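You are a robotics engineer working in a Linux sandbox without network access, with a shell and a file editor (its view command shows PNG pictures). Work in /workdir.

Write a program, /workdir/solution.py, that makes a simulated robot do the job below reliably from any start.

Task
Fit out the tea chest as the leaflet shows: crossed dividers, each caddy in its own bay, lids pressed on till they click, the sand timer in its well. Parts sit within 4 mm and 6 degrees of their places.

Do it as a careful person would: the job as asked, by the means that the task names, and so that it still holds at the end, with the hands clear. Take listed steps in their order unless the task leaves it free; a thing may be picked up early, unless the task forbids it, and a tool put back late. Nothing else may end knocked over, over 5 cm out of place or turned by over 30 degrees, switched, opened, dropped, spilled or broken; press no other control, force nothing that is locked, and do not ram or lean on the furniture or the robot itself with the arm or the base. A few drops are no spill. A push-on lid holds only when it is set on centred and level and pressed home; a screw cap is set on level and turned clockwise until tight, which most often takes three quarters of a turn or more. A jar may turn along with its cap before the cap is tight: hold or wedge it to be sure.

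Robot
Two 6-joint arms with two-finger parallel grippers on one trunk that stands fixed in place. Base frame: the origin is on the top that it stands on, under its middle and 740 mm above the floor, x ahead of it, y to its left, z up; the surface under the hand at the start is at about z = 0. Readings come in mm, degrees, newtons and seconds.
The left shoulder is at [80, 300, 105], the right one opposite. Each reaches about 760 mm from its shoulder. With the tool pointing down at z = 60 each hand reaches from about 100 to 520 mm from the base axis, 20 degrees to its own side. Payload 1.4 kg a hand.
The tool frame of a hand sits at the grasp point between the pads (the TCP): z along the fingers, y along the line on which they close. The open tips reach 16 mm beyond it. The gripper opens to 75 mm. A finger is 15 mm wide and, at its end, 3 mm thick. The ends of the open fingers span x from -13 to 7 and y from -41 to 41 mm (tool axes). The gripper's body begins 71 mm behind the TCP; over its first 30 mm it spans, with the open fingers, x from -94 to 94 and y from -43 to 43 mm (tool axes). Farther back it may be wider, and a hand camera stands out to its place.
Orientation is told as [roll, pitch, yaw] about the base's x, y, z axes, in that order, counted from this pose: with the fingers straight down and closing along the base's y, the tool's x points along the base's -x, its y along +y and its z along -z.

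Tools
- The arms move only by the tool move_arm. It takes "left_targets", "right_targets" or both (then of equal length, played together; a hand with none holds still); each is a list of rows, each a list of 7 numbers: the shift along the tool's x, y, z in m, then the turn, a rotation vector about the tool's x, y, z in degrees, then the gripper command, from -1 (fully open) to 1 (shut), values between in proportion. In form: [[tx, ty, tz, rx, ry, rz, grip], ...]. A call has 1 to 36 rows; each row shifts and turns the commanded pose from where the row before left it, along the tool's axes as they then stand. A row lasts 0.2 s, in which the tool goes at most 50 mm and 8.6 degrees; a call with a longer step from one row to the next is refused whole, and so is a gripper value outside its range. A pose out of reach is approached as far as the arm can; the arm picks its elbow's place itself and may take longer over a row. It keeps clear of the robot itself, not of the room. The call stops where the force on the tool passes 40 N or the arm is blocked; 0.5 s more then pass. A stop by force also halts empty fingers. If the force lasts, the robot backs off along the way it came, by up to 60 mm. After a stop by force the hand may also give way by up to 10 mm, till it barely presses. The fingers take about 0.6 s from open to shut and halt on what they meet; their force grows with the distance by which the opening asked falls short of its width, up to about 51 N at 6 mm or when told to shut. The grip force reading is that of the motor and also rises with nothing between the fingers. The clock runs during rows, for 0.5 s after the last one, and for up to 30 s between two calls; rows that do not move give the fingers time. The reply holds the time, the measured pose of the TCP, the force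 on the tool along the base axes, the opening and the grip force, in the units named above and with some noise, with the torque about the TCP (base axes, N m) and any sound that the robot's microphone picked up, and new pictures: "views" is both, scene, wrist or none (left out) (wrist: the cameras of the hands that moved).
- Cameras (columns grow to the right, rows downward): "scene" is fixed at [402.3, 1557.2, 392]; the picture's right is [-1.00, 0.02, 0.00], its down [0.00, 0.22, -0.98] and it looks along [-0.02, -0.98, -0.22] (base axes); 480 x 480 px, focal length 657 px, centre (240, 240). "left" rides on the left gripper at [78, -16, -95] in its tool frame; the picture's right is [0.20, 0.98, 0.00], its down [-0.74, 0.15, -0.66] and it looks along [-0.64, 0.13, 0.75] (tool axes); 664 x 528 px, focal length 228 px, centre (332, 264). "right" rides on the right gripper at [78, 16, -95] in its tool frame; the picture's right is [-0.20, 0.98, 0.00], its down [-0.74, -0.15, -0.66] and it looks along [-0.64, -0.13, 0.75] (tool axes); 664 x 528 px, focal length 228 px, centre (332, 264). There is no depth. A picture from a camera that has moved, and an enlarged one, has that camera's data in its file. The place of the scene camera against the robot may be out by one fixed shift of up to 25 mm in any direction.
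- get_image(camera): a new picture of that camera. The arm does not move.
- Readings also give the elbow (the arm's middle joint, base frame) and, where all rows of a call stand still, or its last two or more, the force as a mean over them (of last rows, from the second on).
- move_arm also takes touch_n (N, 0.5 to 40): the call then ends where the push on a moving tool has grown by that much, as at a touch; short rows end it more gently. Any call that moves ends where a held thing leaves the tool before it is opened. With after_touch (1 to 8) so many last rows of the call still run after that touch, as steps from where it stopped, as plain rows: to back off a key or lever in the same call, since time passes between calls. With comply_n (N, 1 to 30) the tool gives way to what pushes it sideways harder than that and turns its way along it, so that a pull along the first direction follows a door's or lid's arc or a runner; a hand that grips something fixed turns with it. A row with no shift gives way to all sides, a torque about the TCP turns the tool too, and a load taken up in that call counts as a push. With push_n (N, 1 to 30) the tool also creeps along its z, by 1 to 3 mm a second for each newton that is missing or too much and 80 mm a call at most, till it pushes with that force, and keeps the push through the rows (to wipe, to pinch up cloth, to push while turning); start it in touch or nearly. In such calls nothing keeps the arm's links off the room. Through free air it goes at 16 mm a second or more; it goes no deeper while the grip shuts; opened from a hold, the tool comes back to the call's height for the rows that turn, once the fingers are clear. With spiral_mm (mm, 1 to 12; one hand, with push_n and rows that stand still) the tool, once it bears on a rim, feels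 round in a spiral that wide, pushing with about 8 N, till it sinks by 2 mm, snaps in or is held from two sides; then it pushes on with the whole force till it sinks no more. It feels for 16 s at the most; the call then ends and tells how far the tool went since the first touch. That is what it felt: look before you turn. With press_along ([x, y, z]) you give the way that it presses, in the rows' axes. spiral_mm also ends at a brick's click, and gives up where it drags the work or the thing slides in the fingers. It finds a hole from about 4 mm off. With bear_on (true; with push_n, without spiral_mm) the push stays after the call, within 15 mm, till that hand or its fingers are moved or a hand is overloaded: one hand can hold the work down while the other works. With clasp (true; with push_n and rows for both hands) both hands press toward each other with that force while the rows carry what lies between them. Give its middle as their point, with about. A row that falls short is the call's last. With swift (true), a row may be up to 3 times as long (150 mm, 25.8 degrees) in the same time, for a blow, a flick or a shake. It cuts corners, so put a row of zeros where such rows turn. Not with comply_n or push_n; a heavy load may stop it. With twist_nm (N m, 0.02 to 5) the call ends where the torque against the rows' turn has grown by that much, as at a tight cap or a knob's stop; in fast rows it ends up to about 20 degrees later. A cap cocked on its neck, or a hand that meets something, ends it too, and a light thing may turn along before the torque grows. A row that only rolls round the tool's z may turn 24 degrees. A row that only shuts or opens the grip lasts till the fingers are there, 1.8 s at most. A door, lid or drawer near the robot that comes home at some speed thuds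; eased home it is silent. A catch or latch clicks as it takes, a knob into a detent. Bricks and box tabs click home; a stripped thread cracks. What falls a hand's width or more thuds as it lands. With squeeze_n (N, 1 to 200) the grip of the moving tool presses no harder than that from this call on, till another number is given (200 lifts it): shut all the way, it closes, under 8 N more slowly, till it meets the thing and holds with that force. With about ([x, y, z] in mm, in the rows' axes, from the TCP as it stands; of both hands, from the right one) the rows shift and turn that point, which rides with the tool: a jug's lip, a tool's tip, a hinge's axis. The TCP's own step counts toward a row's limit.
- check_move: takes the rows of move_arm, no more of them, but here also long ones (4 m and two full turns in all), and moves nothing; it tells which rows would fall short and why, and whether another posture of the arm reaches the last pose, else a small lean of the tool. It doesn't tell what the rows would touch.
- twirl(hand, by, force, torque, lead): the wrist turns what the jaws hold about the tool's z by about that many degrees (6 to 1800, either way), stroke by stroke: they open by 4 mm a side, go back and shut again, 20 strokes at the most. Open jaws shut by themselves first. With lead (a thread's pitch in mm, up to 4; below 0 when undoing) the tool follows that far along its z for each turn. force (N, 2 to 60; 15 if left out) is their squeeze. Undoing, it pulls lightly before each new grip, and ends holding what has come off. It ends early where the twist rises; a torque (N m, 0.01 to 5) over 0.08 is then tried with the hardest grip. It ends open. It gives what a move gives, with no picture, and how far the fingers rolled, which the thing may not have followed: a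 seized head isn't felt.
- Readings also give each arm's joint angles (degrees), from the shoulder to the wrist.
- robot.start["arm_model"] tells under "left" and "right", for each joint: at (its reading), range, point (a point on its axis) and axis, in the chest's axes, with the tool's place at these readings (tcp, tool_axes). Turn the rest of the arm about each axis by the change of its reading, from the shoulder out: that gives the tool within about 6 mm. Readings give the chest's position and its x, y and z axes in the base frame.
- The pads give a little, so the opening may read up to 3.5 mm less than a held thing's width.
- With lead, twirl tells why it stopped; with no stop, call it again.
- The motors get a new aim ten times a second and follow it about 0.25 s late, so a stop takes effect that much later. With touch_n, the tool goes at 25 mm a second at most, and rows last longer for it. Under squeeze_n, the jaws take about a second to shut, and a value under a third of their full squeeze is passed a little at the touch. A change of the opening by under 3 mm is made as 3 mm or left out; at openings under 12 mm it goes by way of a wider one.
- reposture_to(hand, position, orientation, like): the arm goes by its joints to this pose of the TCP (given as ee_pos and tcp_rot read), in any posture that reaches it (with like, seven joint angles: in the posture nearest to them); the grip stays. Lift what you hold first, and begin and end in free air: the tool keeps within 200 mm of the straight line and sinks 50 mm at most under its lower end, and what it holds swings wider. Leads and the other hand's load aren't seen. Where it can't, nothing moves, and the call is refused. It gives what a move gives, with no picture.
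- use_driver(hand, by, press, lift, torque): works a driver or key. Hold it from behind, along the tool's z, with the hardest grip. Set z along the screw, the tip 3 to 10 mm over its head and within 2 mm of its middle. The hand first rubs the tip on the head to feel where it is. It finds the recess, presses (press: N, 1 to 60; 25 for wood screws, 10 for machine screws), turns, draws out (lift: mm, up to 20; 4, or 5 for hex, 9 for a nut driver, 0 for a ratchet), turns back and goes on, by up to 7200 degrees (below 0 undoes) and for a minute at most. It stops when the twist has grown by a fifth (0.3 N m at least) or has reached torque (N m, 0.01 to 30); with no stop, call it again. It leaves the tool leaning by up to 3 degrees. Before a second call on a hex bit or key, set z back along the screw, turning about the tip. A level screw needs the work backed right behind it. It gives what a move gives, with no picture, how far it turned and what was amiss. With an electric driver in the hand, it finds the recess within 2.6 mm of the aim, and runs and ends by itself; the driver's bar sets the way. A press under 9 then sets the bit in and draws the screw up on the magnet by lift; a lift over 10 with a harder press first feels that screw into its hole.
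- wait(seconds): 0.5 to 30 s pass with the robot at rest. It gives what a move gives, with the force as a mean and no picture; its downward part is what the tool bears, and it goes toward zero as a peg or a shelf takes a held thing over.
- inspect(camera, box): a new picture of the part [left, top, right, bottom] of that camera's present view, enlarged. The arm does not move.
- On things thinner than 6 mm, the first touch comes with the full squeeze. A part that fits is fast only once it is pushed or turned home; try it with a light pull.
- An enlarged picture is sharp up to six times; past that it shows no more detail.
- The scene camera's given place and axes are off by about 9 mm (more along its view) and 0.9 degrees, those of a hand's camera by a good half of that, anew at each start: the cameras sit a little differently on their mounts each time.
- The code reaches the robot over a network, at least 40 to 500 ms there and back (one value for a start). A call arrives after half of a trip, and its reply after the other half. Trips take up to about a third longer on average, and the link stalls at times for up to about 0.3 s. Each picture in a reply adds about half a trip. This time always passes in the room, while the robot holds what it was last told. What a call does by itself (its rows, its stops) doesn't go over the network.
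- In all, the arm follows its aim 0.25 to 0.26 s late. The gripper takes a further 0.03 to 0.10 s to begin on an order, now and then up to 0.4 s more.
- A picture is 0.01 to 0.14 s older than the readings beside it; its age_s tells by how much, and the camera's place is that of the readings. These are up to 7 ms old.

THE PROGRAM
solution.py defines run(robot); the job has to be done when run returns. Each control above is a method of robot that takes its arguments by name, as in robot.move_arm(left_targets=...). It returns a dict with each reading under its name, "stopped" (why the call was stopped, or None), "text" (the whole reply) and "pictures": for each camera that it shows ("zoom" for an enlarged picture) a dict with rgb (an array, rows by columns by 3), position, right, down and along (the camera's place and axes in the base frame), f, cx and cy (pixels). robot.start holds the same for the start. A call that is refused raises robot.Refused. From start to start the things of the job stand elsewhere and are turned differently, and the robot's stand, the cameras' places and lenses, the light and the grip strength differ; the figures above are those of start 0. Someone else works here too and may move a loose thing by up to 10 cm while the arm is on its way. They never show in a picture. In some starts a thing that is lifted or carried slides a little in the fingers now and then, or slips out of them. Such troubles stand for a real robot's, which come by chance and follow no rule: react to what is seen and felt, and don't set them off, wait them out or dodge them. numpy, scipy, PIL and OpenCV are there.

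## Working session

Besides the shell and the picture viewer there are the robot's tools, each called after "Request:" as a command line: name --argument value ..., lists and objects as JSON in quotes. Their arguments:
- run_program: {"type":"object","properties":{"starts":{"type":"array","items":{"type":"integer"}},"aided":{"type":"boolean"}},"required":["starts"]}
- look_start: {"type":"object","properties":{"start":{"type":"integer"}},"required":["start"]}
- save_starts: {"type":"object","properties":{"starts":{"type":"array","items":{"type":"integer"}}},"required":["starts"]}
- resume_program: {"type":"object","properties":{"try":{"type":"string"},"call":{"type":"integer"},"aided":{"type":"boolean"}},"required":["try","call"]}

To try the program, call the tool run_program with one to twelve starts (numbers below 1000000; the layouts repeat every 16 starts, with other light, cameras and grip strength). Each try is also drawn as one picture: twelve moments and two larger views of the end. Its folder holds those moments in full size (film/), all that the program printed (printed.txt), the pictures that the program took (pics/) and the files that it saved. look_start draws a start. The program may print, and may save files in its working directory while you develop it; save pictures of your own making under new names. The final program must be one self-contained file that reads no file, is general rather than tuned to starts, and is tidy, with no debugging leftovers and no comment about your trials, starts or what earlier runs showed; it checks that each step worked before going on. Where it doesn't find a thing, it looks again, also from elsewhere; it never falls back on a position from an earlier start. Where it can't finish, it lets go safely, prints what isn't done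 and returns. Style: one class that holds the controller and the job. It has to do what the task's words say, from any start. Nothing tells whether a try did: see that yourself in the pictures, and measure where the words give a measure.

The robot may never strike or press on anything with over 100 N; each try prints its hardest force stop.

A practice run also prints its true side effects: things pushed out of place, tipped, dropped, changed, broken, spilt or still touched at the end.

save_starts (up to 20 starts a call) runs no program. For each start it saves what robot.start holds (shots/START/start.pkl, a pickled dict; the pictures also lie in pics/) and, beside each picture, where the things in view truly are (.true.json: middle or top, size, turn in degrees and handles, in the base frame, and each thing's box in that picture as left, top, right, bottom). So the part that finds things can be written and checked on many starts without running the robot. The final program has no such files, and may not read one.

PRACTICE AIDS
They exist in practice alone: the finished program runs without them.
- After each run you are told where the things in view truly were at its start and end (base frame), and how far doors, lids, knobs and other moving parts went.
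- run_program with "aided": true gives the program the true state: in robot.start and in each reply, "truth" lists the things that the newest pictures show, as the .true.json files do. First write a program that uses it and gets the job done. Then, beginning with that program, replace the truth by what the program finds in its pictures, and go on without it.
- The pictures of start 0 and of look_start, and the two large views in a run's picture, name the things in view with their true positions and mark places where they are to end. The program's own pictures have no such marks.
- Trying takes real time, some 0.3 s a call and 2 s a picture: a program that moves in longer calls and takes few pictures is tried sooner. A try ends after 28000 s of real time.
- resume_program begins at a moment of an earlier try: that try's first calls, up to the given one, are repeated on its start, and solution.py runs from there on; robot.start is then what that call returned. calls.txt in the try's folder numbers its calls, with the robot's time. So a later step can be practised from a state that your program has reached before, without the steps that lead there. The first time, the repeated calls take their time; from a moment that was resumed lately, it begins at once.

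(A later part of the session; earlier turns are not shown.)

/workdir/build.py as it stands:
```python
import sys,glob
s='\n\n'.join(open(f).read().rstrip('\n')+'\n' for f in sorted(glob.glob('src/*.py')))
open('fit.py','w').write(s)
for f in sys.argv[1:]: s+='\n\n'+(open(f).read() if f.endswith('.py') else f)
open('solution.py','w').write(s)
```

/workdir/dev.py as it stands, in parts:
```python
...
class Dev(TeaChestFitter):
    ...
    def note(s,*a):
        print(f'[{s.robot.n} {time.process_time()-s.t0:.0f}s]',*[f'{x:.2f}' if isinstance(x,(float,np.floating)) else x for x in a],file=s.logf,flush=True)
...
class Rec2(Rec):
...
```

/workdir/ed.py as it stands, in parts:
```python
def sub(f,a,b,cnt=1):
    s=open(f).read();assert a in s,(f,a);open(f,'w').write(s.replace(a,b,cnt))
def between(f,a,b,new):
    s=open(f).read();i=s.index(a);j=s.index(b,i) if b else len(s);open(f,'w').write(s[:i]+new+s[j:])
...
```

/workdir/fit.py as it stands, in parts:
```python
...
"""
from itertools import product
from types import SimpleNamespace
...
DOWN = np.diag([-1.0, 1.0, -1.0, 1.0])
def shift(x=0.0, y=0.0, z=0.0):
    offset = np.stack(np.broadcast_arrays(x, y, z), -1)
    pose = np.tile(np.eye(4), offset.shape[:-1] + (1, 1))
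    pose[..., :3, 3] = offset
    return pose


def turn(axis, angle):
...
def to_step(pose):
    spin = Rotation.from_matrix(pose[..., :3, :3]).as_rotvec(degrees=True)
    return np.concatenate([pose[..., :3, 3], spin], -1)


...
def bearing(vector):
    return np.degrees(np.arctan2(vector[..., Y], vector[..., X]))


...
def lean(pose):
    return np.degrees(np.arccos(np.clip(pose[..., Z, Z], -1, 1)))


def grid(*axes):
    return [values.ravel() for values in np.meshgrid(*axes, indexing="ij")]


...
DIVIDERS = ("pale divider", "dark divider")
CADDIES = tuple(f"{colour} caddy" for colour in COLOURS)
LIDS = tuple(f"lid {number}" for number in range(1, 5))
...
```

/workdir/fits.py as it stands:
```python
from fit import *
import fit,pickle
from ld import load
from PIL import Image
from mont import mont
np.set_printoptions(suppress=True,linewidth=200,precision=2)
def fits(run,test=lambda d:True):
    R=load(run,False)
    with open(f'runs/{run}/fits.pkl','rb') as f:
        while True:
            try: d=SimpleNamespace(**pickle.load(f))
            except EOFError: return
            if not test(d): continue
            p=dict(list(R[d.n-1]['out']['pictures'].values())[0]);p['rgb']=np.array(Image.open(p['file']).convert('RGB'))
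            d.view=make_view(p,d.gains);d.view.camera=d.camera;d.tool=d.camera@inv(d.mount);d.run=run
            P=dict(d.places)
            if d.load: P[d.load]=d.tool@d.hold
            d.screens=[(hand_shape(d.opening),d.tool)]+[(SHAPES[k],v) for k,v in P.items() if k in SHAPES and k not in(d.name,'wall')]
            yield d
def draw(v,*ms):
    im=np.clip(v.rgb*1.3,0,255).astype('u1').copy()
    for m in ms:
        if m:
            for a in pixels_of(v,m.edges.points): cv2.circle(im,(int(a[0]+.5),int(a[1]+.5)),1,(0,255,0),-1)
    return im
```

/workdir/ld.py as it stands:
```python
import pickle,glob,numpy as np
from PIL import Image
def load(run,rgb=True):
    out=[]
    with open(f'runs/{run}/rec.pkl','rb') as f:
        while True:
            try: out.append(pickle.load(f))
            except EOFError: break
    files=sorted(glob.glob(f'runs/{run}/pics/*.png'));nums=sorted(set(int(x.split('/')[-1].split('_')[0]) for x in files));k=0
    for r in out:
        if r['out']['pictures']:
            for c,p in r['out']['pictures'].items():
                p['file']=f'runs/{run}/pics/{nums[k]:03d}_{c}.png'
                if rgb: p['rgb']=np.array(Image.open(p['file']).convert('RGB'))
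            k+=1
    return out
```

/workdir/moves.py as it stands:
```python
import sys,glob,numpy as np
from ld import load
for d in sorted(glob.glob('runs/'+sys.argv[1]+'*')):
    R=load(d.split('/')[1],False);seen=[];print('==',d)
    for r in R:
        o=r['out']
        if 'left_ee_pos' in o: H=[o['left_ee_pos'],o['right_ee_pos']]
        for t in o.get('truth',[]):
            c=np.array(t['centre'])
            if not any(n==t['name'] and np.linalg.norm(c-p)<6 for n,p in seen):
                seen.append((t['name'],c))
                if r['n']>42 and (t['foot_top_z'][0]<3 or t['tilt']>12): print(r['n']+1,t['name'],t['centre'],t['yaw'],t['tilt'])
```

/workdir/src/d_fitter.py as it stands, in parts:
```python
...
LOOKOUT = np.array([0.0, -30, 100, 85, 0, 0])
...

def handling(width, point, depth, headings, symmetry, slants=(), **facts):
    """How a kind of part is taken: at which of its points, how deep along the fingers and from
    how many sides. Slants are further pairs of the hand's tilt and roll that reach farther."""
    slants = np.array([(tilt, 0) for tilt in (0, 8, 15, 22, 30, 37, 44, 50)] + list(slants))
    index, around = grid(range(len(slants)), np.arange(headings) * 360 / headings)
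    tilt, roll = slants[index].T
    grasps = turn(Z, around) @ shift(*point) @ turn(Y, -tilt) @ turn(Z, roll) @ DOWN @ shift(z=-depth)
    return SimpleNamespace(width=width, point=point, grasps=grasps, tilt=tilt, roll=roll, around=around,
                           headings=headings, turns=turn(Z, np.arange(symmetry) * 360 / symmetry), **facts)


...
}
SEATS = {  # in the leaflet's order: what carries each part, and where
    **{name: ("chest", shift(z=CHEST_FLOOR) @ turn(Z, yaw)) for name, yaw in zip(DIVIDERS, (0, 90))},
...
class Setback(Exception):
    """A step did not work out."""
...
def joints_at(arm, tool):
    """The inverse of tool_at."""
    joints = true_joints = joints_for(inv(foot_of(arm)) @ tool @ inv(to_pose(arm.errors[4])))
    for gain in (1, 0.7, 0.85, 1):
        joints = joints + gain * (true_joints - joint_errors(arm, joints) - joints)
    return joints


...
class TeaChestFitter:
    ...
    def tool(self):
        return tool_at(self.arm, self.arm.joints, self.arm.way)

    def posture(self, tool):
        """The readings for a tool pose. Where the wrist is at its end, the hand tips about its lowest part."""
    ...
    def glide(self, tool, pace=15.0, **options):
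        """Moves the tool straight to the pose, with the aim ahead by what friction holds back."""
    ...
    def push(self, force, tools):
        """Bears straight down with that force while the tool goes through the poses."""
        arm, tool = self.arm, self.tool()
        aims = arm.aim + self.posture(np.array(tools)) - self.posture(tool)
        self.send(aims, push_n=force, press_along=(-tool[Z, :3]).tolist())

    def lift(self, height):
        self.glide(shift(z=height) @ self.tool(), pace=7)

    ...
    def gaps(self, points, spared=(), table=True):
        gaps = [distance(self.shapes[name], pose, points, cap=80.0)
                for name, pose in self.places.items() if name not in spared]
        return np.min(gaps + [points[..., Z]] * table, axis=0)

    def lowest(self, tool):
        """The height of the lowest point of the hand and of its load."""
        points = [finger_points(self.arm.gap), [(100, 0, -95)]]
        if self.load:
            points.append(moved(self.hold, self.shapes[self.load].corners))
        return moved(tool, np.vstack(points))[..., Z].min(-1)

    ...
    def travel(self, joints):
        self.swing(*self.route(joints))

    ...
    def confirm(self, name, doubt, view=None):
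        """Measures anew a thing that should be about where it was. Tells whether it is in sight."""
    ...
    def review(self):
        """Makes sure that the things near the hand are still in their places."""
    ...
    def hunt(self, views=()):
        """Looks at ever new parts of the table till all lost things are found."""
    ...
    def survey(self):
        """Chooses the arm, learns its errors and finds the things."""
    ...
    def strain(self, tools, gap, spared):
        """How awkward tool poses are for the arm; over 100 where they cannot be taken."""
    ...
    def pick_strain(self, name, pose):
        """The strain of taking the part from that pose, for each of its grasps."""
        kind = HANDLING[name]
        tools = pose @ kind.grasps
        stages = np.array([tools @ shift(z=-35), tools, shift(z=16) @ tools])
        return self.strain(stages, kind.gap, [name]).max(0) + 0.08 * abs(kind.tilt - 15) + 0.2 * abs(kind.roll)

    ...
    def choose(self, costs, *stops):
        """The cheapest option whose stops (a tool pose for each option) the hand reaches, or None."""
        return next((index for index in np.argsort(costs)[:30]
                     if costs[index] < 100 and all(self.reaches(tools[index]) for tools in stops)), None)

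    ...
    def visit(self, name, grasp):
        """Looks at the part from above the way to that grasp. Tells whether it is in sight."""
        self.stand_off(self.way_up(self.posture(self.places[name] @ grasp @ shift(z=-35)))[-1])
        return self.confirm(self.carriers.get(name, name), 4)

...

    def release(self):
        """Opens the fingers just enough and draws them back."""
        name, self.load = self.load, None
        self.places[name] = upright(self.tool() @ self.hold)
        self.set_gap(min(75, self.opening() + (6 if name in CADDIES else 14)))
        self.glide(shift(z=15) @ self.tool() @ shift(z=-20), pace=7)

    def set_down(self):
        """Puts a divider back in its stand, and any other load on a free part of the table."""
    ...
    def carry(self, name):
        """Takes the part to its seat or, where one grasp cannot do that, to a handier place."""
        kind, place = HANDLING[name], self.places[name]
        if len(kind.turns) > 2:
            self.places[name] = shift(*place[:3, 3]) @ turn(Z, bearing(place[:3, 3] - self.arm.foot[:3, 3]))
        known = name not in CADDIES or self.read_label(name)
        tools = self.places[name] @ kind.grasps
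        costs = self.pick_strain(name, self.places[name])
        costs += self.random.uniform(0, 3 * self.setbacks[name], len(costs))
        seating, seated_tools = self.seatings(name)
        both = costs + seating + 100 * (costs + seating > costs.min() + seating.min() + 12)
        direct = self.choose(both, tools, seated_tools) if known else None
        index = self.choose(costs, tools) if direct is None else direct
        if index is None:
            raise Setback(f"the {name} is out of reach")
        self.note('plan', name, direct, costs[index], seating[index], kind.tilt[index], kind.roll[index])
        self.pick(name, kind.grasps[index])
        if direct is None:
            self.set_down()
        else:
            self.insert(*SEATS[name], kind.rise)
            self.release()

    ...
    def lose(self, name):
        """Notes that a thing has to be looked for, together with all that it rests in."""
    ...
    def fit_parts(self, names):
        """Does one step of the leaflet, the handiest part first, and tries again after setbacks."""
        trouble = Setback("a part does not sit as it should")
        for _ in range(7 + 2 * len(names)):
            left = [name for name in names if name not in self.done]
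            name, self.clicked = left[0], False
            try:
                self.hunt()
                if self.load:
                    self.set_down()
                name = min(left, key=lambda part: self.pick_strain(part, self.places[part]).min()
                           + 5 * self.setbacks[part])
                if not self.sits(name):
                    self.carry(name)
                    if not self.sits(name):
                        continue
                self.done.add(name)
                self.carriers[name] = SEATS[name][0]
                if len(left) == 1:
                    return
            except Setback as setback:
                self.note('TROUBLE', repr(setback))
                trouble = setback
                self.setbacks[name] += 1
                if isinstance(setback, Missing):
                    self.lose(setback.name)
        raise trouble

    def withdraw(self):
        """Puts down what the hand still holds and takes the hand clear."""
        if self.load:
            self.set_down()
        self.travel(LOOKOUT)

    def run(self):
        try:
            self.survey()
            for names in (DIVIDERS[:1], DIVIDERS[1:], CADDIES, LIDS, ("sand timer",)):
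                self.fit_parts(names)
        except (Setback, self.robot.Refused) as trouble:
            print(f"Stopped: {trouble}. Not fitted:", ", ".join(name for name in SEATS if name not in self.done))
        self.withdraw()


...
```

```bash
cd /workdir && cat ed.py lg && python - <<'E'
from ed import *
between(D,'def handling(','SEATS = {','''def handling(width, point, depth, headings, symmetry, tilts, **facts):
    """How a kind of part is taken: at which of its points, how deep along the fingers,
    from how many sides and at which tilts of the hand."""
    tilt, around = grid(tilts, np.arange(headings) * 360 / headings)
    grasps = turn(Z, around) @ shift(*point) @ turn(Y, -tilt) @ DOWN @ shift(z=-depth)
    return SimpleNamespace(width=width, point=point, grasps=grasps, tilt=tilt, around=around,
                           headings=headings, turns=turn(Z, np.arange(symmetry) * 360 / symmetry), **facts)


TILTS = (-36, -24, -12, 0, 8, 15, 22, 30, 37, 44, 50, 56, 62)
# gap: the opening on the way to the part; rise: how deep it goes into its seat;
# steepest: the hand's greatest tilt for seating it.
HANDLING = {
    **dict.fromkeys(DIVIDERS, handling(6, (18, 0, 28), 8, 2, 2, TILTS[3:-2],
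                                       gap=32, squeeze=50, rise=43, steepest=50)),
    **dict.fromkeys(CADDIES, handling(50, (0, 0, 66), 8, 24, 1, TILTS,
                                      gap=75, squeeze=30, rise=43, steepest=44)),
    **dict.fromkeys(LIDS, handling(16, (0, 0, 21.5), 10, 24, 24, TILTS[:-2],
                                   gap=40, squeeze=40, rise=7, steepest=30)),
    "sand timer": handling(28, (0, 0, 72), 8, 24, 24, TILTS, gap=55, squeeze=20, rise=25, steepest=37),
}
# Poses in which the shut fingers lie flat on a lid's knob, with the hand on its side.
STROKES = np.array([turn(Z, around) @ shift(3, 0, 32) @ turn(Y, -tilt) @ turn(Z, roll) @ DOWN @ shift(2, 0, -8)
                    for around, tilt, roll in product((0, -15, 15, -30, 30), (58, 62, 66, 70), (-90, 90))])
''')
sub(D," + 0.2 * abs(kind.roll)","")
sub(D,", kind.roll[index])",")")
sub(D,'''        if index is None:
            raise Setback(f"the {name} is out of reach")
''','''        if name in LIDS and (index is None or costs[index] > 20) and self.draw_in(name):
            return
        if index is None:
            raise Setback(f"the {name} is out of reach")
''')
sub(D,'''    def release(self):''','''    def draw_in(self, name):
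        """Slides a far lid nearer with the fingers laid on its knob. Tells whether there was a way."""
        place = self.places[name]
        length = norm((place - self.arm.foot)[:2, 3]) - 620
        tools = place @ STROKES
        ahead = turn(Z, bearing(tools[:, :3, Z]))
        pulls = ahead @ shift(-np.linspace(0, length, 24))[:, None] @ inv(ahead)
        free = self.gaps((pulls @ place)[..., :3, 3] + (0, 0, 8), [name], table=False).min(0)
        costs = (self.strain(pulls[::3] @ tools, 0, [name]).max(0) + 100 * (free < 28)
                 + 0.3 * np.maximum(45 - free, 0) + 0.3 * (122 - lean(tools)))
        index = self.choose(costs, tools) if length > 15 else None
        if index is None:
            return False
        self.note('draw', name, length, costs[index], lean(tools[index]), joints_at(self.arm, tools[index]))
        self.visit(name, STROKES[index])
        self.review()
        self.arm.gap = 0
        self.travel(self.posture(shift(z=30) @ self.places[name] @ STROKES[index]))
        self.confirm(name, 2.5)
        self.glide(shift(z=12) @ self.places[name] @ STROKES[index])
        self.confirm(name, 1.5)
        self.glide(shift(z=7) @ self.places[name] @ STROKES[index])
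        self.glide(shift(z=-8) @ self.places[name] @ STROKES[index], pace=1.5, touch_n=3)
        start = self.tool()
        self.note('touched', to_step(inv(self.places[name]) @ start @ inv(STROKES[index])))
        self.push(2, [start] * 4 + list(pulls[:, index] @ start))
        self.places[name] = shift(*(self.tool() - start)[:2, 3]) @ self.places[name]
        self.lift(25)
        self.confirm(name, 4)
        return True

    def release(self):''')
E
grep -n "SEATS = {" src/d_fitter.py
cat > x3.py <<'E'
def run(robot):
    d=Dev(Rec2(robot));d.survey()
    for n in sorted(LIDS,key=lambda n:norm((d.places[n]-d.arm.foot)[:2,3]))[1:]:
      for k in range(2):
        if norm((d.places[n]-d.arm.foot)[:2,3])<560: break
        try: d.carry(n)
        except Setback as e:
            d.note('TROUBLE',repr(e))
            if isinstance(e,Missing): d.lose(e.name);d.hunt()
            if d.load: d.set_down()
E
python build.py dev.py x3.py
```

```text
def sub(f,a,b,cnt=1):
    s=open(f).read();assert a in s,(f,a);open(f,'w').write(s.replace(a,b,cnt))
def between(f,a,b,new):
    s=open(f).read();i=s.index(a);j=s.index(b,i) if b else len(s);open(f,'w').write(s[:i]+new+s[j:])
A,B,C,D='src/a_geometry.py','src/b_shapes.py','src/c_vision.py','src/d_fitter.py'
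#!/bin/bash
for d in runs/$1*; do echo "== $d"; grep -E "${2:-TROUBLE|CRASH|END|REPLY|rest|Error|Setback}" $d/log.txt | grep -v "'snap'" | cut -c1-${3:-170}; done
41:SEATS = {  # in the leaflet's order: what carries each part, and where
```

Request:
run_program --starts '[2,7]' --aided true

```text
start 2: the program ran to its end; ended at 296 s after 154 calls; force stops 0; side effects: none; picture: runs/023_start2/film.png
truly, at the start (base frame, mm): tea chest middle [384.0, 153.0, 26.0], turned 18.0 degrees; pale divider middle [510.0, 378.0, 30.0], turned -70.0 degrees; dark divider middle [461.0, 361.0, 30.0], turned -70.0 degrees; tea caddy middle [146.0, 263.0, 37.0], turned 138.0 degrees; tea caddy middle [276.0, -57.0, 37.0], turned 78.0 degrees; tea caddy middle [214.0, 80.0, 37.0], turned 104.0 degrees; tea caddy middle [103.0, -118.0, 37.0], turned -171.0 degrees; sand timer middle [197.0, 196.0, 39.0], turned -73.0 degrees; caddy lid middle [783.0, 395.0, 14.0], turned 69.0 degrees; caddy lid middle [768.0, 506.0, 14.0], turned 175.0 degrees; caddy lid middle [568.0, 237.0, 14.0], turned -130.0 degrees; caddy lid middle [643.0, 538.0, 14.0], turned 165.0 degrees; divider stand middle [485.0, 370.0, 10.0], turned -160.0 degrees; leaflet middle [548.0, -22.0, 133.0], turned -140.0 degrees
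truly, at the end (base frame, mm): tea chest middle [384.0, 153.0, 26.0], turned 18.0 degrees; pale divider middle [510.0, 378.0, 30.0], turned -70.0 degrees; dark divider middle [461.0, 361.0, 30.0], turned -70.0 degrees; tea caddy middle [276.0, -57.0, 37.0], turned 78.0 degrees; tea caddy middle [214.0, 80.0, 37.0], turned 104.0 degrees; tea caddy middle [103.0, -118.0, 37.0], turned -171.0 degrees; sand timer middle [197.0, 196.0, 39.0], turned -73.0 degrees; caddy lid middle [582.0, 499.0, 14.0], turned 29.0 degrees; caddy lid middle [282.0, 379.0, 14.0], turned 174.0 degrees; caddy lid middle [568.0, 237.0, 14.0], turned -130.0 degrees; caddy lid middle [362.0, 319.0, 14.0], turned 158.0 degrees; divider stand middle [485.0, 370.0, 10.0], turned -160.0 degrees

start 7: the program ran to its end; ended at 254 s after 143 calls; force stops 0; side effects: none; picture: runs/023_start7/film.png
truly, at the start (base frame, mm): tea chest middle [435.0, 125.0, 26.0], turned 147.0 degrees; pale divider middle [429.0, 422.0, 30.0], turned -9.0 degrees; dark divider middle [421.0, 371.0, 30.0], turned -9.0 degrees; tea caddy middle [144.0, -54.0, 37.0], turned -109.0 degrees; tea caddy middle [226.0, -18.0, 37.0], turned 139.0 degrees; tea caddy middle [190.0, 140.0, 37.0], turned 74.0 degrees; tea caddy middle [255.0, 64.0, 37.0], turned 117.0 degrees; sand timer middle [304.0, 16.0, 39.0], turned -23.0 degrees; caddy lid middle [788.0, 294.0, 14.0], turned 116.0 degrees; caddy lid middle [762.0, 392.0, 14.0], turned 73.0 degrees; caddy lid middle [515.0, 506.0, 14.0], turned 25.0 degrees; caddy lid middle [646.0, 458.0, 14.0], turned 45.0 degrees; divider stand middle [425.0, 397.0, 10.0], turned -99.0 degrees; leaflet middle [651.0, -8.0, 133.0], turned -135.0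 degrees
truly, at the end (base frame, mm): tea chest middle [435.0, 125.0, 26.0], turned 147.0 degrees; pale divider middle [429.0, 422.0, 30.0], turned -9.0 degrees; dark divider middle [421.0, 371.0, 30.0], turned -9.0 degrees; tea caddy middle [226.0, -18.0, 37.0], turned 139.0 degrees; tea caddy middle [190.0, 140.0, 37.0], turned 74.0 degrees; tea caddy middle [255.0, 64.0, 37.0], turned 117.0 degrees; sand timer middle [304.0, 16.0, 39.0], turned -23.0 degrees; caddy lid middle [601.0, 357.0, 14.0], turned 162.0 degrees; caddy lid middle [560.0, 258.0, 14.0], turned 35.0 degrees; caddy lid middle [515.0, 506.0, 14.0], turned 25.0 degrees; caddy lid middle [584.0, 465.0, 14.0], turned 52.0 degrees; divider stand middle [425.0, 397.0, 10.0], turned -99.0 degrees; leaflet middle [651.0, -8.0, 133.0], turned -135.0 degrees
```

```bash
cd /workdir && ./lg 023 'TROUBLE|CRASH|END|REPLY|rest|draw|touched|plan|closed|unreach'; python moves.py 023; awk '/draw/{c++} c==1' runs/023_start2/log.txt | head -24
```

```text
== runs/023_start2
[60 25s] plan lid 2 None 2.93 100.42 44
[72 26s] closed 14.40 [-2.94  0.46 -0.22 -0.24 -0.4   0.26]
[75 27s] rest [360.  320.1] 8.03
[82 28s] draw lid 3 111.15 2.95 122.00 [  7.07  74.24  32.94  19.   -12.1  -96.55]
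[92 28s] touched [ 4.53 -1.97 18.18 -0.12 -1.13 -0.36]
[96 29s] plan lid 3 None 6.59 100.35 50
[110 29s] closed 14.60 [-0.58 -0.26  0.32 -0.13 -0.04 -0.06]
[113 30s] rest [580.  500.1] 11.50
[120 31s] draw lid 4 122.12 5.16 114.00 [ 12.39  76.87  33.43   7.07   4.22 -87.03]
[130 31s] touched [ 0.73 -0.09  6.25  0.03 -0.14 -0.03]
[134 32s] plan lid 4 None 3.89 100.29 44
[146 32s] closed 14.40 [-0.8   0.92  0.69  0.15 -0.3  -0.13]
[149 34s] rest [280.  380.1] 11.62
== runs/023_start7
[60 23s] plan lid 4 None 3.30 100.36 44
[66 24s] TROUBLE Missing('the lid 4 is not where it was')
[74 25s] draw lid 3 89.25 0.98 122.00 [  3.75  69.1   43.55  11.37   2.83 -88.11]
[83 26s] touched [-1.81 -0.11  1.38  0.32 -0.29  0.17]
[87 26s] plan lid 3 None 2.79 100.82 44
[99 27s] closed 15.00 [-0.77 -0.37  0.47 -0.04 -0.44  0.1 ]
[102 28s] rest [560.1 260. ] 6.76
[109 28s] draw lid 1 108.99 4.02 118.00 [ 3.94 74.36 36.28  9.62 -5.25 87.68]
[119 29s] touched [ 1.75 -2.02  2.75 -0.02 -0.53 -0.1 ]
[123 29s] plan lid 1 None 3.74 100.06 44
[135 30s] closed 14.60 [-0.05 -0.23 -1.26  0.33 -0.17  0.11]
[138 31s] rest [600.1 360. ] 8.30
== runs/023_start2
79 caddy lid [362.0, 319.0, 14.0] 158.0 0
93 caddy lid [684.0, 414.0, 14.0] 70.0 0
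94 caddy lid [678.0, 414.0, 14.0] 69.0 0
117 caddy lid [582.0, 500.0, 14.0] 29.0 0
131 caddy lid [659.0, 478.0, 14.0] 174.0 0
132 caddy lid [653.0, 476.0, 14.0] 175.0 0
153 caddy lid [282.0, 379.0, 14.0] 174.0 0
== runs/023_start7
64 caddy lid [584.0, 465.0, 14.0] 52.0 0
84 caddy lid [681.0, 381.0, 14.0] 73.0 0
106 caddy lid [560.0, 258.0, 14.0] 35.0 1
120 caddy lid [689.0, 290.0, 14.0] 116.0 0
142 caddy lid [601.0, 358.0, 14.0] 162.0 0
[82 28s] draw lid 3 111.15 2.95 122.00 [  7.07  74.24  32.94  19.   -12.1  -96.55]
[85 28s]  fit lid 3 q0.87 c0.99 sh1.00 [ 0.8  4.8  5.1  0.1 -0.2 -0. ]
[86 28s]  fit lid 3 q0.90 c0.93 sh1.00 [ 0.7 -0.7 -0.9  0.1 -0.  -0. ]
[86 28s]  fit lid 4 q0.00 c0.00 sh0.00 [ 0. -0.  0.  0.  0. -0.]
[88 28s]  fit lid 3 q0.91 c1.00 sh1.00 [-0.8  0.7 -0.2  0.1 -0.1 -0. ]
[90 28s]  fit lid 3 q0.93 c0.99 sh0.88 [ 0.5  0.5  3.8  0.1 -0.5 -0. ]
[92 28s] touched [ 4.53 -1.97 18.18 -0.12 -1.13 -0.36]
[95 29s]  fit lid 3 q0.92 c1.00 sh0.93 [ 0.3 -2.5 -5.4 -0.  -0.1  0. ]
[96 29s] plan lid 3 None 6.59 100.35 50
[99 29s]  fit lid 3 q0.41 c0.59 sh1.00 [ 0.1  8.4  0.3 -0.1 -0.2  0. ]
[100 29s]  fit lid 3 q0.94 c0.92 sh1.00 [-0.5  7.9  4.  -0.1 -0.2  0. ]
[101 29s]  fit lid 1 q0.00 c0.00 sh0.00 [ 0.  0.  0.  0.  0. -0.]
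[101 29s]  fit lid 3 q0.87 c0.96 sh1.00 [ 0.3  0.2 -0.4 -0.  -0.2 -0. ]
[101 29s]  fit lid 4 q0.91 c0.75 sh1.00 [ 0.3  4.1  0.3  0.2 -0.1  0. ]
[101 29s]  fit stand q0.00 c0.00 sh0.00 [ 0.  0.  0.  0.  0. -0.]
[103 29s]  fit lid 3 q0.41 c0.11 sh1.00 [-0.8  2.3  1.3  0.1 -0.  -0. ]
[104 29s]  fit lid 3 q0.91 c0.73 sh1.00 [-0.6 -3.3 -5.8  0.2  0.  -0. ]
[106 29s]  fit lid 3 q0.93 c0.75 sh1.00 [ 0.6 -0.4  0.3  0.2 -0.1 -0. ]
[108 29s]  fit lid 3 q0.93 c0.76 sh1.00 [ 0.1  1.6  1.7  0.2 -0.1 -0. ]
[110 29s] closed 14.60 [-0.58 -0.26  0.32 -0.13 -0.04 -0.06]
[112 30s]  fit lid 3 q0.95 c0.85 sh0.78 [-0.3  0.1 -0.7 -0.1 -0.6  0.1]
[113 30s] rest [580.  500.1] 11.50
[115 31s]  fit lid 3 q0.93 c0.90 sh0.78 [-0.   0.   0.1  0.   0.1 -0. ]
```

```bash
cd /workdir && python - <<'E'
from ed import *
sub(D,'''        start = self.tool()
        self.note('touched',''','''        self.push(2, [self.tool()] * 6)
        start = self.tool()
        self.note('touched',''')
sub(D,"self.push(2, [start] * 4 + list(pulls[:, index] @ start))","self.push(2, pulls[:, index] @ start)")
sub(D,"name, self.clicked = left[0], False","name = left[0]")
between(D,'    def withdraw(self):','    def run(self):','''    def withdraw(self):
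        """Puts down what the hand still holds, if need be right where it is, and takes the hand clear."""
        self.places, self.lost = {**self.lost, **self.places}, {}
        with suppress(Setback, self.robot.Refused):
            if self.load:
                self.set_down()
        with suppress(Setback, self.robot.Refused):
            if self.load:
                self.glide(shift(z=-self.lowest(self.tool()) - 8) @ self.tool(), pace=4, touch_n=4)
                self.release()
            self.travel(LOOKOUT)

''')
sub(A,"from itertools import product","from contextlib import suppress\nfrom itertools import product")
E
grep -n "clicked" src/d_fitter.py; python build.py dev.py
```

```text
162:        self.done, self.clicked, self.setbacks = set(), set(), dict.fromkeys(SEATS, 0)
187:                self.clicked.add(self.load)
860:        """Presses the held lid on, ever harder, and tells whether it has clicked."""
863:            if self.load in self.clicked:
865:        self.note('pressed', force, self.clicked)
867:        return self.load in self.clicked
876:        """Whether the part is seen to be in its seat; a lid has to have clicked there."""
878:            return name in self.clicked
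```

Request:
run_program --starts '[1,2,3,4,5,7]' --aided true

```text
start 1: the program ran to its end; ended at 605 s after 430 calls; force stops 0; side effects: none; picture: runs/024_start1/film.png
truly, at the start (base frame, mm): tea chest middle [265.0, 173.0, 26.0], turned -53.0 degrees; pale divider middle [476.0, 281.0, 30.0], turned -46.0 degrees; dark divider middle [439.0, 245.0, 30.0], turned -46.0 degrees; tea caddy middle [87.0, -155.0, 37.0], turned -102.0 degrees; tea caddy middle [360.0, 330.0, 37.0], turned -59.0 degrees; tea caddy middle [229.0, 1.0, 37.0], turned -47.0 degrees; tea caddy middle [325.0, -128.0, 37.0], turned -127.0 degrees; sand timer middle [118.0, 153.0, 39.0], turned 44.0 degrees; caddy lid middle [504.0, 453.0, 14.0], turned 75.0 degrees; caddy lid middle [749.0, 372.0, 14.0], turned 128.0 degrees; caddy lid middle [471.0, 127.0, 14.0], turned 131.0 degrees; caddy lid middle [623.0, 265.0, 14.0], turned 24.0 degrees; divider stand middle [457.0, 263.0, 10.0], turned -136.0 degrees; leaflet middle [603.0, -39.0, 133.0], turned -134.0 degrees
truly, at the end (base frame, mm): tea chest middle [265.0, 173.0, 26.0], turned -53.0 degrees; pale divider middle [251.0, 191.0, 31.0], turned -53.0 degrees; dark divider middle [252.0, 191.0, 31.0], turned 37.0 degrees; tea caddy middle [258.0, 232.0, 46.0], turned -55.0 degrees; tea caddy middle [293.0, 186.0, 46.0], turned -59.0 degrees; tea caddy middle [208.0, 197.0, 46.0], turned -54.0 degrees; tea caddy middle [244.0, 150.0, 46.0], turned -54.0 degrees; sand timer middle [306.0, 120.0, 48.0], turned 30.0 degrees; caddy lid middle [244.0, 150.0, 90.0], turned 15.0 degrees; caddy lid middle [208.0, 197.0, 90.0], turned 81.0 degrees; caddy lid middle [258.0, 232.0, 90.0], turned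 131.0 degrees; caddy lid middle [293.0, 186.0, 90.0], turned -2.0 degrees; divider stand middle [457.0, 263.0, 10.0], turned -136.0 degrees

start 2: the program ran to its end; ended at 867 s after 534 calls; force stops 0; side effects: none; picture: runs/024_start2/film.png
truly, at the start (base frame, mm): tea chest middle [384.0, 153.0, 26.0], turned 18.0 degrees; pale divider middle [510.0, 378.0, 30.0], turned -70.0 degrees; dark divider middle [461.0, 361.0, 30.0], turned -70.0 degrees; tea caddy middle [146.0, 263.0, 37.0], turned 138.0 degrees; tea caddy middle [276.0, -57.0, 37.0], turned 78.0 degrees; tea caddy middle [214.0, 80.0, 37.0], turned 104.0 degrees; tea caddy middle [103.0, -118.0, 37.0], turned -171.0 degrees; sand timer middle [197.0, 196.0, 39.0], turned -73.0 degrees; caddy lid middle [783.0, 395.0, 14.0], turned 69.0 degrees; caddy lid middle [768.0, 506.0, 14.0], turned 175.0 degrees; caddy lid middle [568.0, 237.0, 14.0], turned -130.0 degrees; caddy lid middle [643.0, 538.0, 14.0], turned 165.0 degrees; divider stand middle [485.0, 370.0, 10.0], turned -160.0 degrees; leaflet middle [548.0, -22.0, 133.0], turned -140.0 degrees
truly, at the end (base frame, mm): tea chest middle [384.0, 153.0, 26.0], turned 18.0 degrees; pale divider middle [362.0, 147.0, 31.0], turned 18.0 degrees; dark divider middle [362.0, 146.0, 31.0], turned -72.0 degrees; tea caddy middle [324.0, 166.0, 46.0], turned 17.0 degrees; tea caddy middle [383.0, 184.0, 46.0], turned 19.0 degrees; tea caddy middle [342.0, 110.0, 46.0], turned 19.0 degrees; tea caddy middle [400.0, 126.0, 46.0], turned 17.0 degrees; sand timer middle [447.0, 174.0, 48.0], turned -78.0 degrees; caddy lid middle [342.0, 110.0, 90.0], turned 14.0 degrees; caddy lid middle [400.0, 126.0, 90.0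], turned 141.0 degrees; caddy lid middle [324.0, 166.0, 90.0], turned -151.0 degrees; caddy lid middle [383.0, 184.0, 90.0], turned 142.0 degrees; divider stand middle [486.0, 370.0, 10.0], turned -160.0 degrees

start 3: the program ran to its end; ended at 732 s after 505 calls; force stops 0; side effects: none; picture: runs/024_start3/film.png
truly, at the start (base frame, mm): tea chest middle [389.0, -246.0, 26.0], turned 74.0 degrees; pale divider middle [400.0, -24.0, 30.0], turned 29.0 degrees; dark divider middle [425.0, -69.0, 30.0], turned 29.0 degrees; tea caddy middle [509.0, -650.0, 37.0], turned -153.0 degrees; tea caddy middle [152.0, -429.0, 37.0], turned 26.0 degrees; tea caddy middle [448.0, -568.0, 37.0], turned -155.0 degrees; sand timer middle [362.0, -445.0, 39.0], turned -25.0 degrees; caddy lid middle [155.0, 15.0, 14.0], turned 93.0 degrees; caddy lid middle [531.0, 1.0, 14.0], turned 128.0 degrees; caddy lid middle [209.0, 140.0, 14.0], turned -143.0 degrees; caddy lid middle [470.0, 183.0, 14.0], turned -44.0 degrees; leaflet middle [647.0, -279.0, 133.0], turned -91.0 degrees; divider stand middle [412.0, -46.0, 10.0], turned -61.0 degrees
truly, at the end (base frame, mm): tea chest middle [390.0, -246.0, 26.0], turned 74.0 degrees; pale divider middle [384.0, -269.0, 31.0], turned 74.0 degrees; dark divider middle [383.0, -269.0, 31.0], turned -16.0 degrees; tea caddy middle [349.0, -291.0, 46.0], turned 73.0 degrees; tea caddy middle [363.0, -233.0, 46.0], turned 72.0 degrees; tea caddy middle [403.0, -305.0, 46.0], turned 74.0 degrees; tea caddy middle [419.0, -248.0, 46.0], turned 74.0 degrees; sand timer middle [408.0, -182.0, 48.0], turned 30.0 degrees; caddy lid middle [349.0, -291.0, 90.0], turned 18.0 degrees; caddy lid middle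 [363.0, -233.0, 90.0], turned 109.0 degrees; caddy lid middle [403.0, -305.0, 90.0], turned 146.0 degrees; caddy lid middle [419.0, -248.0, 90.0], turned -79.0 degrees; divider stand middle [413.0, -47.0, 10.0], turned -61.0 degrees; leaflet middle [647.0, -279.0, 133.0], turned -91.0 degrees

start 4: the program ran to its end; ended at 707 s after 469 calls; force stops 0; side effects: none; picture: runs/024_start4/film.png
truly, at the start (base frame, mm): tea chest middle [343.0, 177.0, 26.0], turned -111.0 degrees; pale divider middle [513.0, 361.0, 30.0], turned -77.0 degrees; dark divider middle [462.0, 350.0, 30.0], turned -77.0 degrees; tea caddy middle [22.0, 153.0, 37.0], turned -99.0 degrees; tea caddy middle [110.0, 129.0, 37.0], turned -145.0 degrees; tea caddy middle [189.0, 254.0, 37.0], turned 154.0 degrees; tea caddy middle [122.0, 26.0, 37.0], turned -38.0 degrees; sand timer middle [208.0, 6.0, 39.0], turned -143.0 degrees; caddy lid middle [523.0, 608.0, 14.0], turned -165.0 degrees; caddy lid middle [258.0, 354.0, 14.0], turned -111.0 degrees; caddy lid middle [663.0, 383.0, 14.0], turned -153.0 degrees; caddy lid middle [265.0, 480.0, 14.0], turned -146.0 degrees; divider stand middle [488.0, 356.0, 10.0], turned -167.0 degrees; leaflet middle [531.0, 18.0, 133.0], turned -141.0 degrees
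truly, at the end (base frame, mm): tea chest middle [344.0, 177.0, 26.0], turned -111.0 degrees; pale divider middle [351.0, 198.0, 31.0], turned -111.0 degrees; dark divider middle [351.0, 199.0, 31.0], turned -21.0 degrees; tea caddy middle [391.0, 215.0, 46.0], turned -112.0 degrees; tea caddy middle [367.0, 159.0, 46.0], turned -113.0 degrees; tea caddy middle [335.0, 236.0, 46.0], turned -109.0 degrees; tea caddy middle [314.0, 183.0, 46.0], turned -113.0 degrees; sand timer middle [318.0, 116.0, 48.0], turned -117.0 degrees; caddy lid middle [335.0, 236.0, 90.0], turned 128.0 degrees; caddy lid middle [391.0, 215.0, 90.0], turned -164.0 degrees; caddy lid middle [314.0, 183.0, 90.0], turned 163.0 degrees; caddy lid middle [367.0, 159.0, 90.0], turned 133.0 degrees; divider stand middle [488.0, 356.0, 10.0], turned -167.0 degrees; leaflet middle [531.0, 18.0, 133.0], turned -141.0 degrees

start 5: the program ran to its end; ended at 774 s after 441 calls; force stops 0; side effects: none; picture: runs/024_start5/film.png
truly, at the start (base frame, mm): tea chest middle [375.0, 97.0, 26.0], turned 26.0 degrees; pale divider middle [401.0, 356.0, 30.0], turned -48.0 degrees; dark divider middle [363.0, 321.0, 30.0], turned -48.0 degrees; tea caddy middle [386.0, -151.0, 37.0], turned 131.0 degrees; tea caddy middle [264.0, 209.0, 37.0], turned 49.0 degrees; tea caddy middle [207.0, 19.0, 37.0], turned 49.0 degrees; tea caddy middle [128.0, 82.0, 37.0], turned 118.0 degrees; sand timer middle [137.0, -206.0, 39.0], turned -72.0 degrees; caddy lid middle [586.0, 418.0, 14.0], turned -76.0 degrees; caddy lid middle [653.0, 551.0, 14.0], turned 124.0 degrees; caddy lid middle [473.0, 238.0, 14.0], turned 14.0 degrees; caddy lid middle [323.0, 444.0, 14.0], turned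 -176.0 degrees; divider stand middle [382.0, 338.0, 10.0], turned -138.0 degrees; leaflet middle [626.0, -31.0, 133.0], turned -134.0 degrees
truly, at the end (base frame, mm): tea chest middle [376.0, 96.0, 26.0], turned 26.0 degrees; pale divider middle [356.0, 87.0, 31.0], turned 26.0 degrees; dark divider middle [355.0, 86.0, 31.0], turned -64.0 degrees; tea caddy middle [317.0, 100.0, 46.0], turned 27.0 degrees; tea caddy middle [368.0, 127.0, 46.0], turned 24.0 degrees; tea caddy middle [343.0, 48.0, 46.0], turned 26.0 degrees; tea caddy middle [396.0, 74.0, 46.0], turned 26.0 degrees; sand timer middle [436.0, 125.0, 48.0], turned -25.0 degrees; caddy lid middle [343.0, 48.0, 90.0], turned -122.0 degrees; caddy lid middle [396.0, 74.0, 90.0], turned 57.0 degrees; caddy lid middle [317.0, 100.0, 90.0], turned 35.0 degrees; caddy lid middle [368.0, 127.0, 90.0], turned 121.0 degrees; divider stand middle [381.0, 337.0, 10.0], turned -138.0 degrees

start 7: the program ran to its end; ended at 711 s after 504 calls; force stops 0; side effects: none; picture: runs/024_start7/film.png
truly, at the start (base frame, mm): tea chest middle [435.0, 125.0, 26.0], turned 147.0 degrees; pale divider middle [429.0, 422.0, 30.0], turned -9.0 degrees; dark divider middle [421.0, 371.0, 30.0], turned -9.0 degrees; tea caddy middle [144.0, -54.0, 37.0], turned -109.0 degrees; tea caddy middle [226.0, -18.0, 37.0], turned 139.0 degrees; tea caddy middle [190.0, 140.0, 37.0], turned 74.0 degrees; tea caddy middle [255.0, 64.0, 37.0], turned 117.0 degrees; sand timer middle [304.0, 16.0, 39.0], turned -23.0 degrees; caddy lid middle [788.0, 294.0, 14.0], turned 116.0 degrees; caddy lid middle [762.0, 392.0, 14.0], turned 73.0 degrees; caddy lid middle [515.0, 506.0, 14.0], turned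 25.0 degrees; caddy lid middle [646.0, 458.0, 14.0], turned 45.0 degrees; divider stand middle [425.0, 397.0, 10.0], turned -99.0 degrees; leaflet middle [651.0, -8.0, 133.0], turned -135.0 degrees
truly, at the end (base frame, mm): tea chest middle [435.0, 125.0, 26.0], turned 147.0 degrees; pale divider middle [454.0, 113.0, 31.0], turned -33.0 degrees; dark divider middle [454.0, 113.0, 31.0], turned 57.0 degrees; tea caddy middle [461.0, 74.0, 46.0], turned 145.0 degrees; tea caddy middle [413.0, 103.0, 46.0], turned 148.0 degrees; tea caddy middle [494.0, 122.0, 46.0], turned 148.0 degrees; tea caddy middle [444.0, 154.0, 46.0], turned 148.0 degrees; sand timer middle [378.0, 162.0, 48.0], turned 8.0 degrees; caddy lid middle [461.0, 74.0, 90.0], turned 78.0 degrees; caddy lid middle [494.0, 122.0, 90.0], turned 47.0 degrees; caddy lid middle [444.0, 154.0, 90.0], turned -16.0 degrees; caddy lid middle [413.0, 103.0, 90.0], turned 0.0 degrees; divider stand middle [425.0, 395.0, 10.0], turned -99.0 degrees
```

```bash
cd /workdir && cat moves.py; head -12 kin2.py; ./lg 024; ls runs/024_start1 | grep -v '^o0'; python - <<'E'
import pickle
f=open('runs/024_start1/rec.pkl','rb');r=pickle.load(f);print(r['out']['truth'][3])
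E
```

```text
import sys,glob,numpy as np
from ld import load
for d in sorted(glob.glob('runs/'+sys.argv[1]+'*')):
    R=load(d.split('/')[1],False);seen=[];print('==',d)
    for r in R:
        o=r['out']
        if 'left_ee_pos' in o: H=[o['left_ee_pos'],o['right_ee_pos']]
        for t in o.get('truth',[]):
            c=np.array(t['centre'])
            if not any(n==t['name'] and np.linalg.norm(c-p)<6 for n,p in seen):
                seen.append((t['name'],c))
                if r['n']>42 and (t['foot_top_z'][0]<3 or t['tilt']>12): print(r['n']+1,t['name'],t['centre'],t['yaw'],t['tilt'])
from fits import *
import sys
exec(open('dev.py').read().split('class Dev')[0].split('np.set_printoptions')[1].split('\n',1)[1])
def data(run):
    R=load(run,False);out=[];T=[];TT=[]
    for r in R:
        T=list(r['out'].get('truth',[]));TT.append(T)
    with open(f'runs/{run}/fits.pkl','rb') as f:
        while True:
            try: d=SimpleNamespace(**pickle.load(f))
            except EOFError: break
            if d.quality<0.8 or d.name==d.load: continue
== runs/024_start1
[365 43s] rest [420.1 420. ] 4.22
[431 47s] END 11 605.40
== runs/024_start2
[247 38s] rest [240.   20.1] 9.15
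[335 44s] rest [580.  500.1] 8.07
[403 49s] rest [340.  380.1] 7.77
[471 55s] rest [540.  240.1] 6.84
[535 59s] END 11 866.80
== runs/024_start3
[272 35s] TROUBLE Missing('the red caddy is not where it was')
[298 39s] rest [ 360.  -539.9] 11.12
[440 49s] rest [260.   20.1] 4.22
[506 53s] END 11 731.50
== runs/024_start4
[121 31s] REPLY None {'left hand out of reach, approached as far as the arm can': "row 16 (row 16: the arm would meet the robot's body; short by 4.0 mm and 6.0 degrees)"}
[228 37s] TROUBLE Missing('the blue caddy is not where it was')
[350 45s] REPLY stopped in row 14 (left hand): the held thing left the tool; the commanded pose is now the measured one {'heard': 'thud'}
[351 45s] TROUBLE Missing('the lid 3 is not where it was')
[374 49s] rest [399.8 480.1] 4.74
[470 54s] END 11 706.50
== runs/024_start5
[295 40s] TROUBLE Missing('the lid 1 is not where it was')
[377 47s] rest [440.  480.1] 5.18
[442 50s] END 11 773.50
== runs/024_start7
[303 38s] rest [560.1 420. ] 6.62
[374 44s] rest [540.1 320. ] 8.43
[440 49s] rest [540.1 320. ] 6.01
[505 52s] END 11 710.90
calls.txt
film
film.png
fits.pkl
log.txt
pics
printed.txt
rec.pkl
solution.py
{'name': 'tea caddy', 'centre': [87.0, -155.0, 37.0], 'size': [50.0, 50.0, 74.0], 'yaw': -102.0, 'tilt': 0, 'foot_top_z': [0.0, 74.0]}
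```

```bash
cd /workdir && ./lg 024 'label|sits.*caddy' 100
```

```text
== runs/024_start1
[121 29s] label 37.08 2 [ 0.   0.3 -2.   1. ]
[149 30s] sits blue caddy [-0.81 -0.43 -0.2   0.    0.   -0.1 ]
[153 31s] label 93.22 2 [2.2 2.4 0.1 1. ]
[181 32s] sits green caddy [-0.82 -0.74 -0.95  0.    0.    0.17]
[185 32s] label 102.05 3 [-1.6 -1.8 -2.9  0.5]
[213 34s] sits yellow caddy [-0.27 -0.81 -0.45  0.    0.    0.22]
[217 34s] label 46.40 2 [-3.2 -1.  -1.7  1. ]
[245 36s] sits red caddy [ 1.39  0.02 -0.09  0.    0.   -0.05]
== runs/024_start2
[120 28s] label 0.00 125 [  2.2  -2.4  -0.1 -29.5]
[123 29s] label 54.35 2 [-1.  -1.4 -1.5 -1. ]
[151 30s] sits green caddy [-1.22  0.62 -0.67  0.    0.   -0.17]
[155 30s] label 111.52 5 [-0.1 -3.1  0.6  1.5]
[184 32s] sits yellow caddy [ 0.98 -0.69 -0.32  0.    0.    0.11]
[188 32s] label 5.05 4 [ 1.7 -1.7  0.2 -1. ]
[216 34s] sits blue caddy [-0.35  1.05 -0.36  0.    0.    0.03]
[220 34s] label 0.00 359 [ -0.8   0.5   0.5 -48.5]
[223 35s] label 0.00 359 [ -1.1   0.8   1.2 -48.5]
[226 35s] label 0.09 359 [ -0.5   0.7  -0.3 -90.6]
[229 35s] label 0.09 87 [ -0.3   0.9  -0.4 -43.5]
[258 38s] label 0.00 124 [ 0.7 -2.3 -0.6 35.8]
[261 39s] label 75.89 2 [ 0.  -0.2 -1.1  0.8]
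[289 40s] sits red caddy [-0.72  0.87 -0.34  0.    0.   -0.07]
== runs/024_start3
[166 29s] label 74.58 3 [ 2.8 -0.7 -0.3 -0.5]
[194 30s] sits yellow caddy [-0.08  0.49 -1.28  0.    0.   -0.61]
[198 31s] label 70.67 2 [-0.3 -1.2  0.2  2. ]
[226 32s] sits green caddy [-1.31  0.37 -0.75  0.    0.   -0.32]
[230 32s] label 0.08 122 [ 0.4 -2.2  0.5 58. ]
[233 32s] label 1.24 5 [-0.7 -1.7  0.2  0.5]
[261 34s] sits blue caddy [-0.4   0.58 -0.19  0.    0.   -0.04]
[265 34s] label 92.26 3 [ 3.4  0.8 -1.1  0.5]
[283 36s] label 109.61 2 [ 1.8 -1.9 -1.  -0. ]
[309 40s] label 49.63 2 [ 1.8 -2.  -0.   1.4]
[337 41s] sits red caddy [-0.83 -2.72  0.07  0.    0.    0.19]
== runs/024_start4
[120 31s] label -0.00 124 [-7.   2.4 -1.3 42. ]
[123 31s] label 59.80 2 [-5.7  3.3 -1.6  1. ]
[152 32s] sits yellow caddy [-0.11 -0.69 -0.72  0.    0.   -0.06]
[156 33s] label 56.70 2 [-5.9  3.8 -0.7  1. ]
[184 34s] sits green caddy [ 1.17 -0.81 -0.97  0.    0.    0.02]
[188 35s] label -0.00 124 [-6.1  7.5 -0.9 10. ]
[191 35s] label 76.67 3 [-2.7  5.2 -1.2 -0.5]
[219 36s] sits red caddy [-0.47 -0.97 -0.62  0.    0.    0.3 ]
[223 37s] label 103.90 2 [-3.4  1.5 -0.6 -2. ]
[237 39s] label 0.00 151 [ -0.5   5.   -0.7 -37.5]
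[240 39s] label 37.07 3 [-0.7  3.8 -0.3 -2.5]
[273 40s] sits blue caddy [ 0.51 -0.02 -0.71  0.    0.    0.58]
== runs/024_start5
[123 30s] label 0.00 123 [  0.7  -2.7  -0.1 -27.5]
[126 30s] label 16.73 2 [ 0.4  1.7 -0.7  1. ]
[154 31s] sits blue caddy [ 0.61 -0.44 -0.58  0.    0.    0.2 ]
[158 32s] label 19.93 2 [ 1.5 -2.2  0.3 -1. ]
[186 33s] sits yellow caddy [ 0.71  0.29 -0.59  0.    0.    0.02]
[190 34s] label 0.00 123 [ 3.3  0.1  0.  47.5]
[193 34s] label 0.37 18 [-0.6 -1.1  0.1 -4. ]
[196 34s] label 70.25 2 [ 1.   0.3 -0.8  1. ]
[224 36s] sits green caddy [-1.11  0.63 -0.48  0.    0.   -0.67]
[228 36s] label 17.58 2 [ 4.  -1.1 -1.6 -0. ]
[256 37s] sits red caddy [ 0.12 -0.33  0.01  0.    0.    0.35]
== runs/024_start7
[132 28s] label 37.66 2 [ 1.8 -3.9 -0.4 -1. ]
[160 29s] sits green caddy [-0.93  1.15 -0.48  0.    0.   -0.47]
[164 30s] label 0.00 122 [ 2.4 -1.6  0.2 -7. ]
[167 30s] label 47.01 2 [-0.7 -2.  -0.  -1. ]
[194 31s] sits blue caddy [ 0.61  0.28 -0.15  0.    0.   -0.04]
[198 32s] label 3.49 5 [ 2.4 -2.8 -0.1 -1.5]
[226 33s] sits yellow caddy [ 0.89  0.54 -0.7   0.    0.   -0.33]
[230 34s] label 70.61 3 [ 1.  -5.  -0.2  1.5]
[257 35s] sits red caddy [ 1.61  0.   -0.34  0.    0.    0.24]
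```

```bash
cd /workdir && cat ld.py; cat > yaw.py <<'E'
import sys,glob,numpy as np
from ld import load
w=lambda a:(a+180)%360-180
for d in sorted(glob.glob('runs/'+sys.argv[1]+'*')):
    R=load(d.split('/')[1],False);H={};ch=None
    for r in R:
        T=r['out'].get('truth',[])
        ch=next((t for t in T if t['name']=='tea chest'),ch)
        if not ch: continue
        a=np.radians(ch['yaw']);M=np.array([[np.cos(a),np.sin(a)],[-np.sin(a),np.cos(a)]])
        for t in T:
            p=M@(np.array(t['centre'][:2])-ch['centre'][:2])+(22.5,0)
            if t['name']=='tea caddy' and abs(abs(p)-29.5).max()<6 and t['centre'][2]<112:
                h=H.setdefault(tuple(np.sign(p)),[]);e=int(w(t['yaw']-ch['yaw']))
                if not h or h[-1][1]!=e: h.append((r['n']+1,e,int(t['centre'][2])))
    print(d)
    for k,h in H.items(): print('  ',' '.join(f'{n}:{e}'+('^' if z>48 else '') for n,e,z in h))
E
python yaw.py 024
```

```text
import pickle,glob,numpy as np
from PIL import Image
def load(run,rgb=True):
    out=[]
    with open(f'runs/{run}/rec.pkl','rb') as f:
        while True:
            try: out.append(pickle.load(f))
            except EOFError: break
    files=sorted(glob.glob(f'runs/{run}/pics/*.png'));nums=sorted(set(int(x.split('/')[-1].split('_')[0]) for x in files));k=0
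    for r in out:
        if r['out']['pictures']:
            for c,p in r['out']['pictures'].items():
                p['file']=f'runs/{run}/pics/{nums[k]:03d}_{c}.png'
                if rgb: p['rgb']=np.array(Image.open(p['file']).convert('RGB'))
            k+=1
    return out
runs/024_start1
   138:-1^ 145:-2^ 146:-1 243:0 330:-1
   169:-2^ 172:-1^ 329:-2 330:-3 331:-6 332:-7 333:-6
   201:-1^
   233:-2^
runs/024_start2
   139:2^ 142:1^
   172:-1^ 178:-2^ 438:-1
   204:1^
   277:-1^
runs/024_start3
   183:1^ 190:0^
   215:-1^ 224:-2
   249:1^ 252:0^
   325:-2^ 328:-1^
runs/024_start4
   140:-2^ 143:-3^ 146:-2^ 147:-1^ 148:-2^
   172:-2^
   207:-1^
   261:0^ 264:1^ 270:2
runs/024_start5
   142:0^ 145:-1^ 150:0^ 151:-1 325:0
   174:1^ 177:0^
   212:-1^ 217:-2^
   244:0^ 248:1^ 251:0^ 252:1^
runs/024_start7
   151:1^ 334:0 336:1
   183:1^
   214:0^ 217:1^ 220:0^ 223:1
   246:-1^ 256:-2
```

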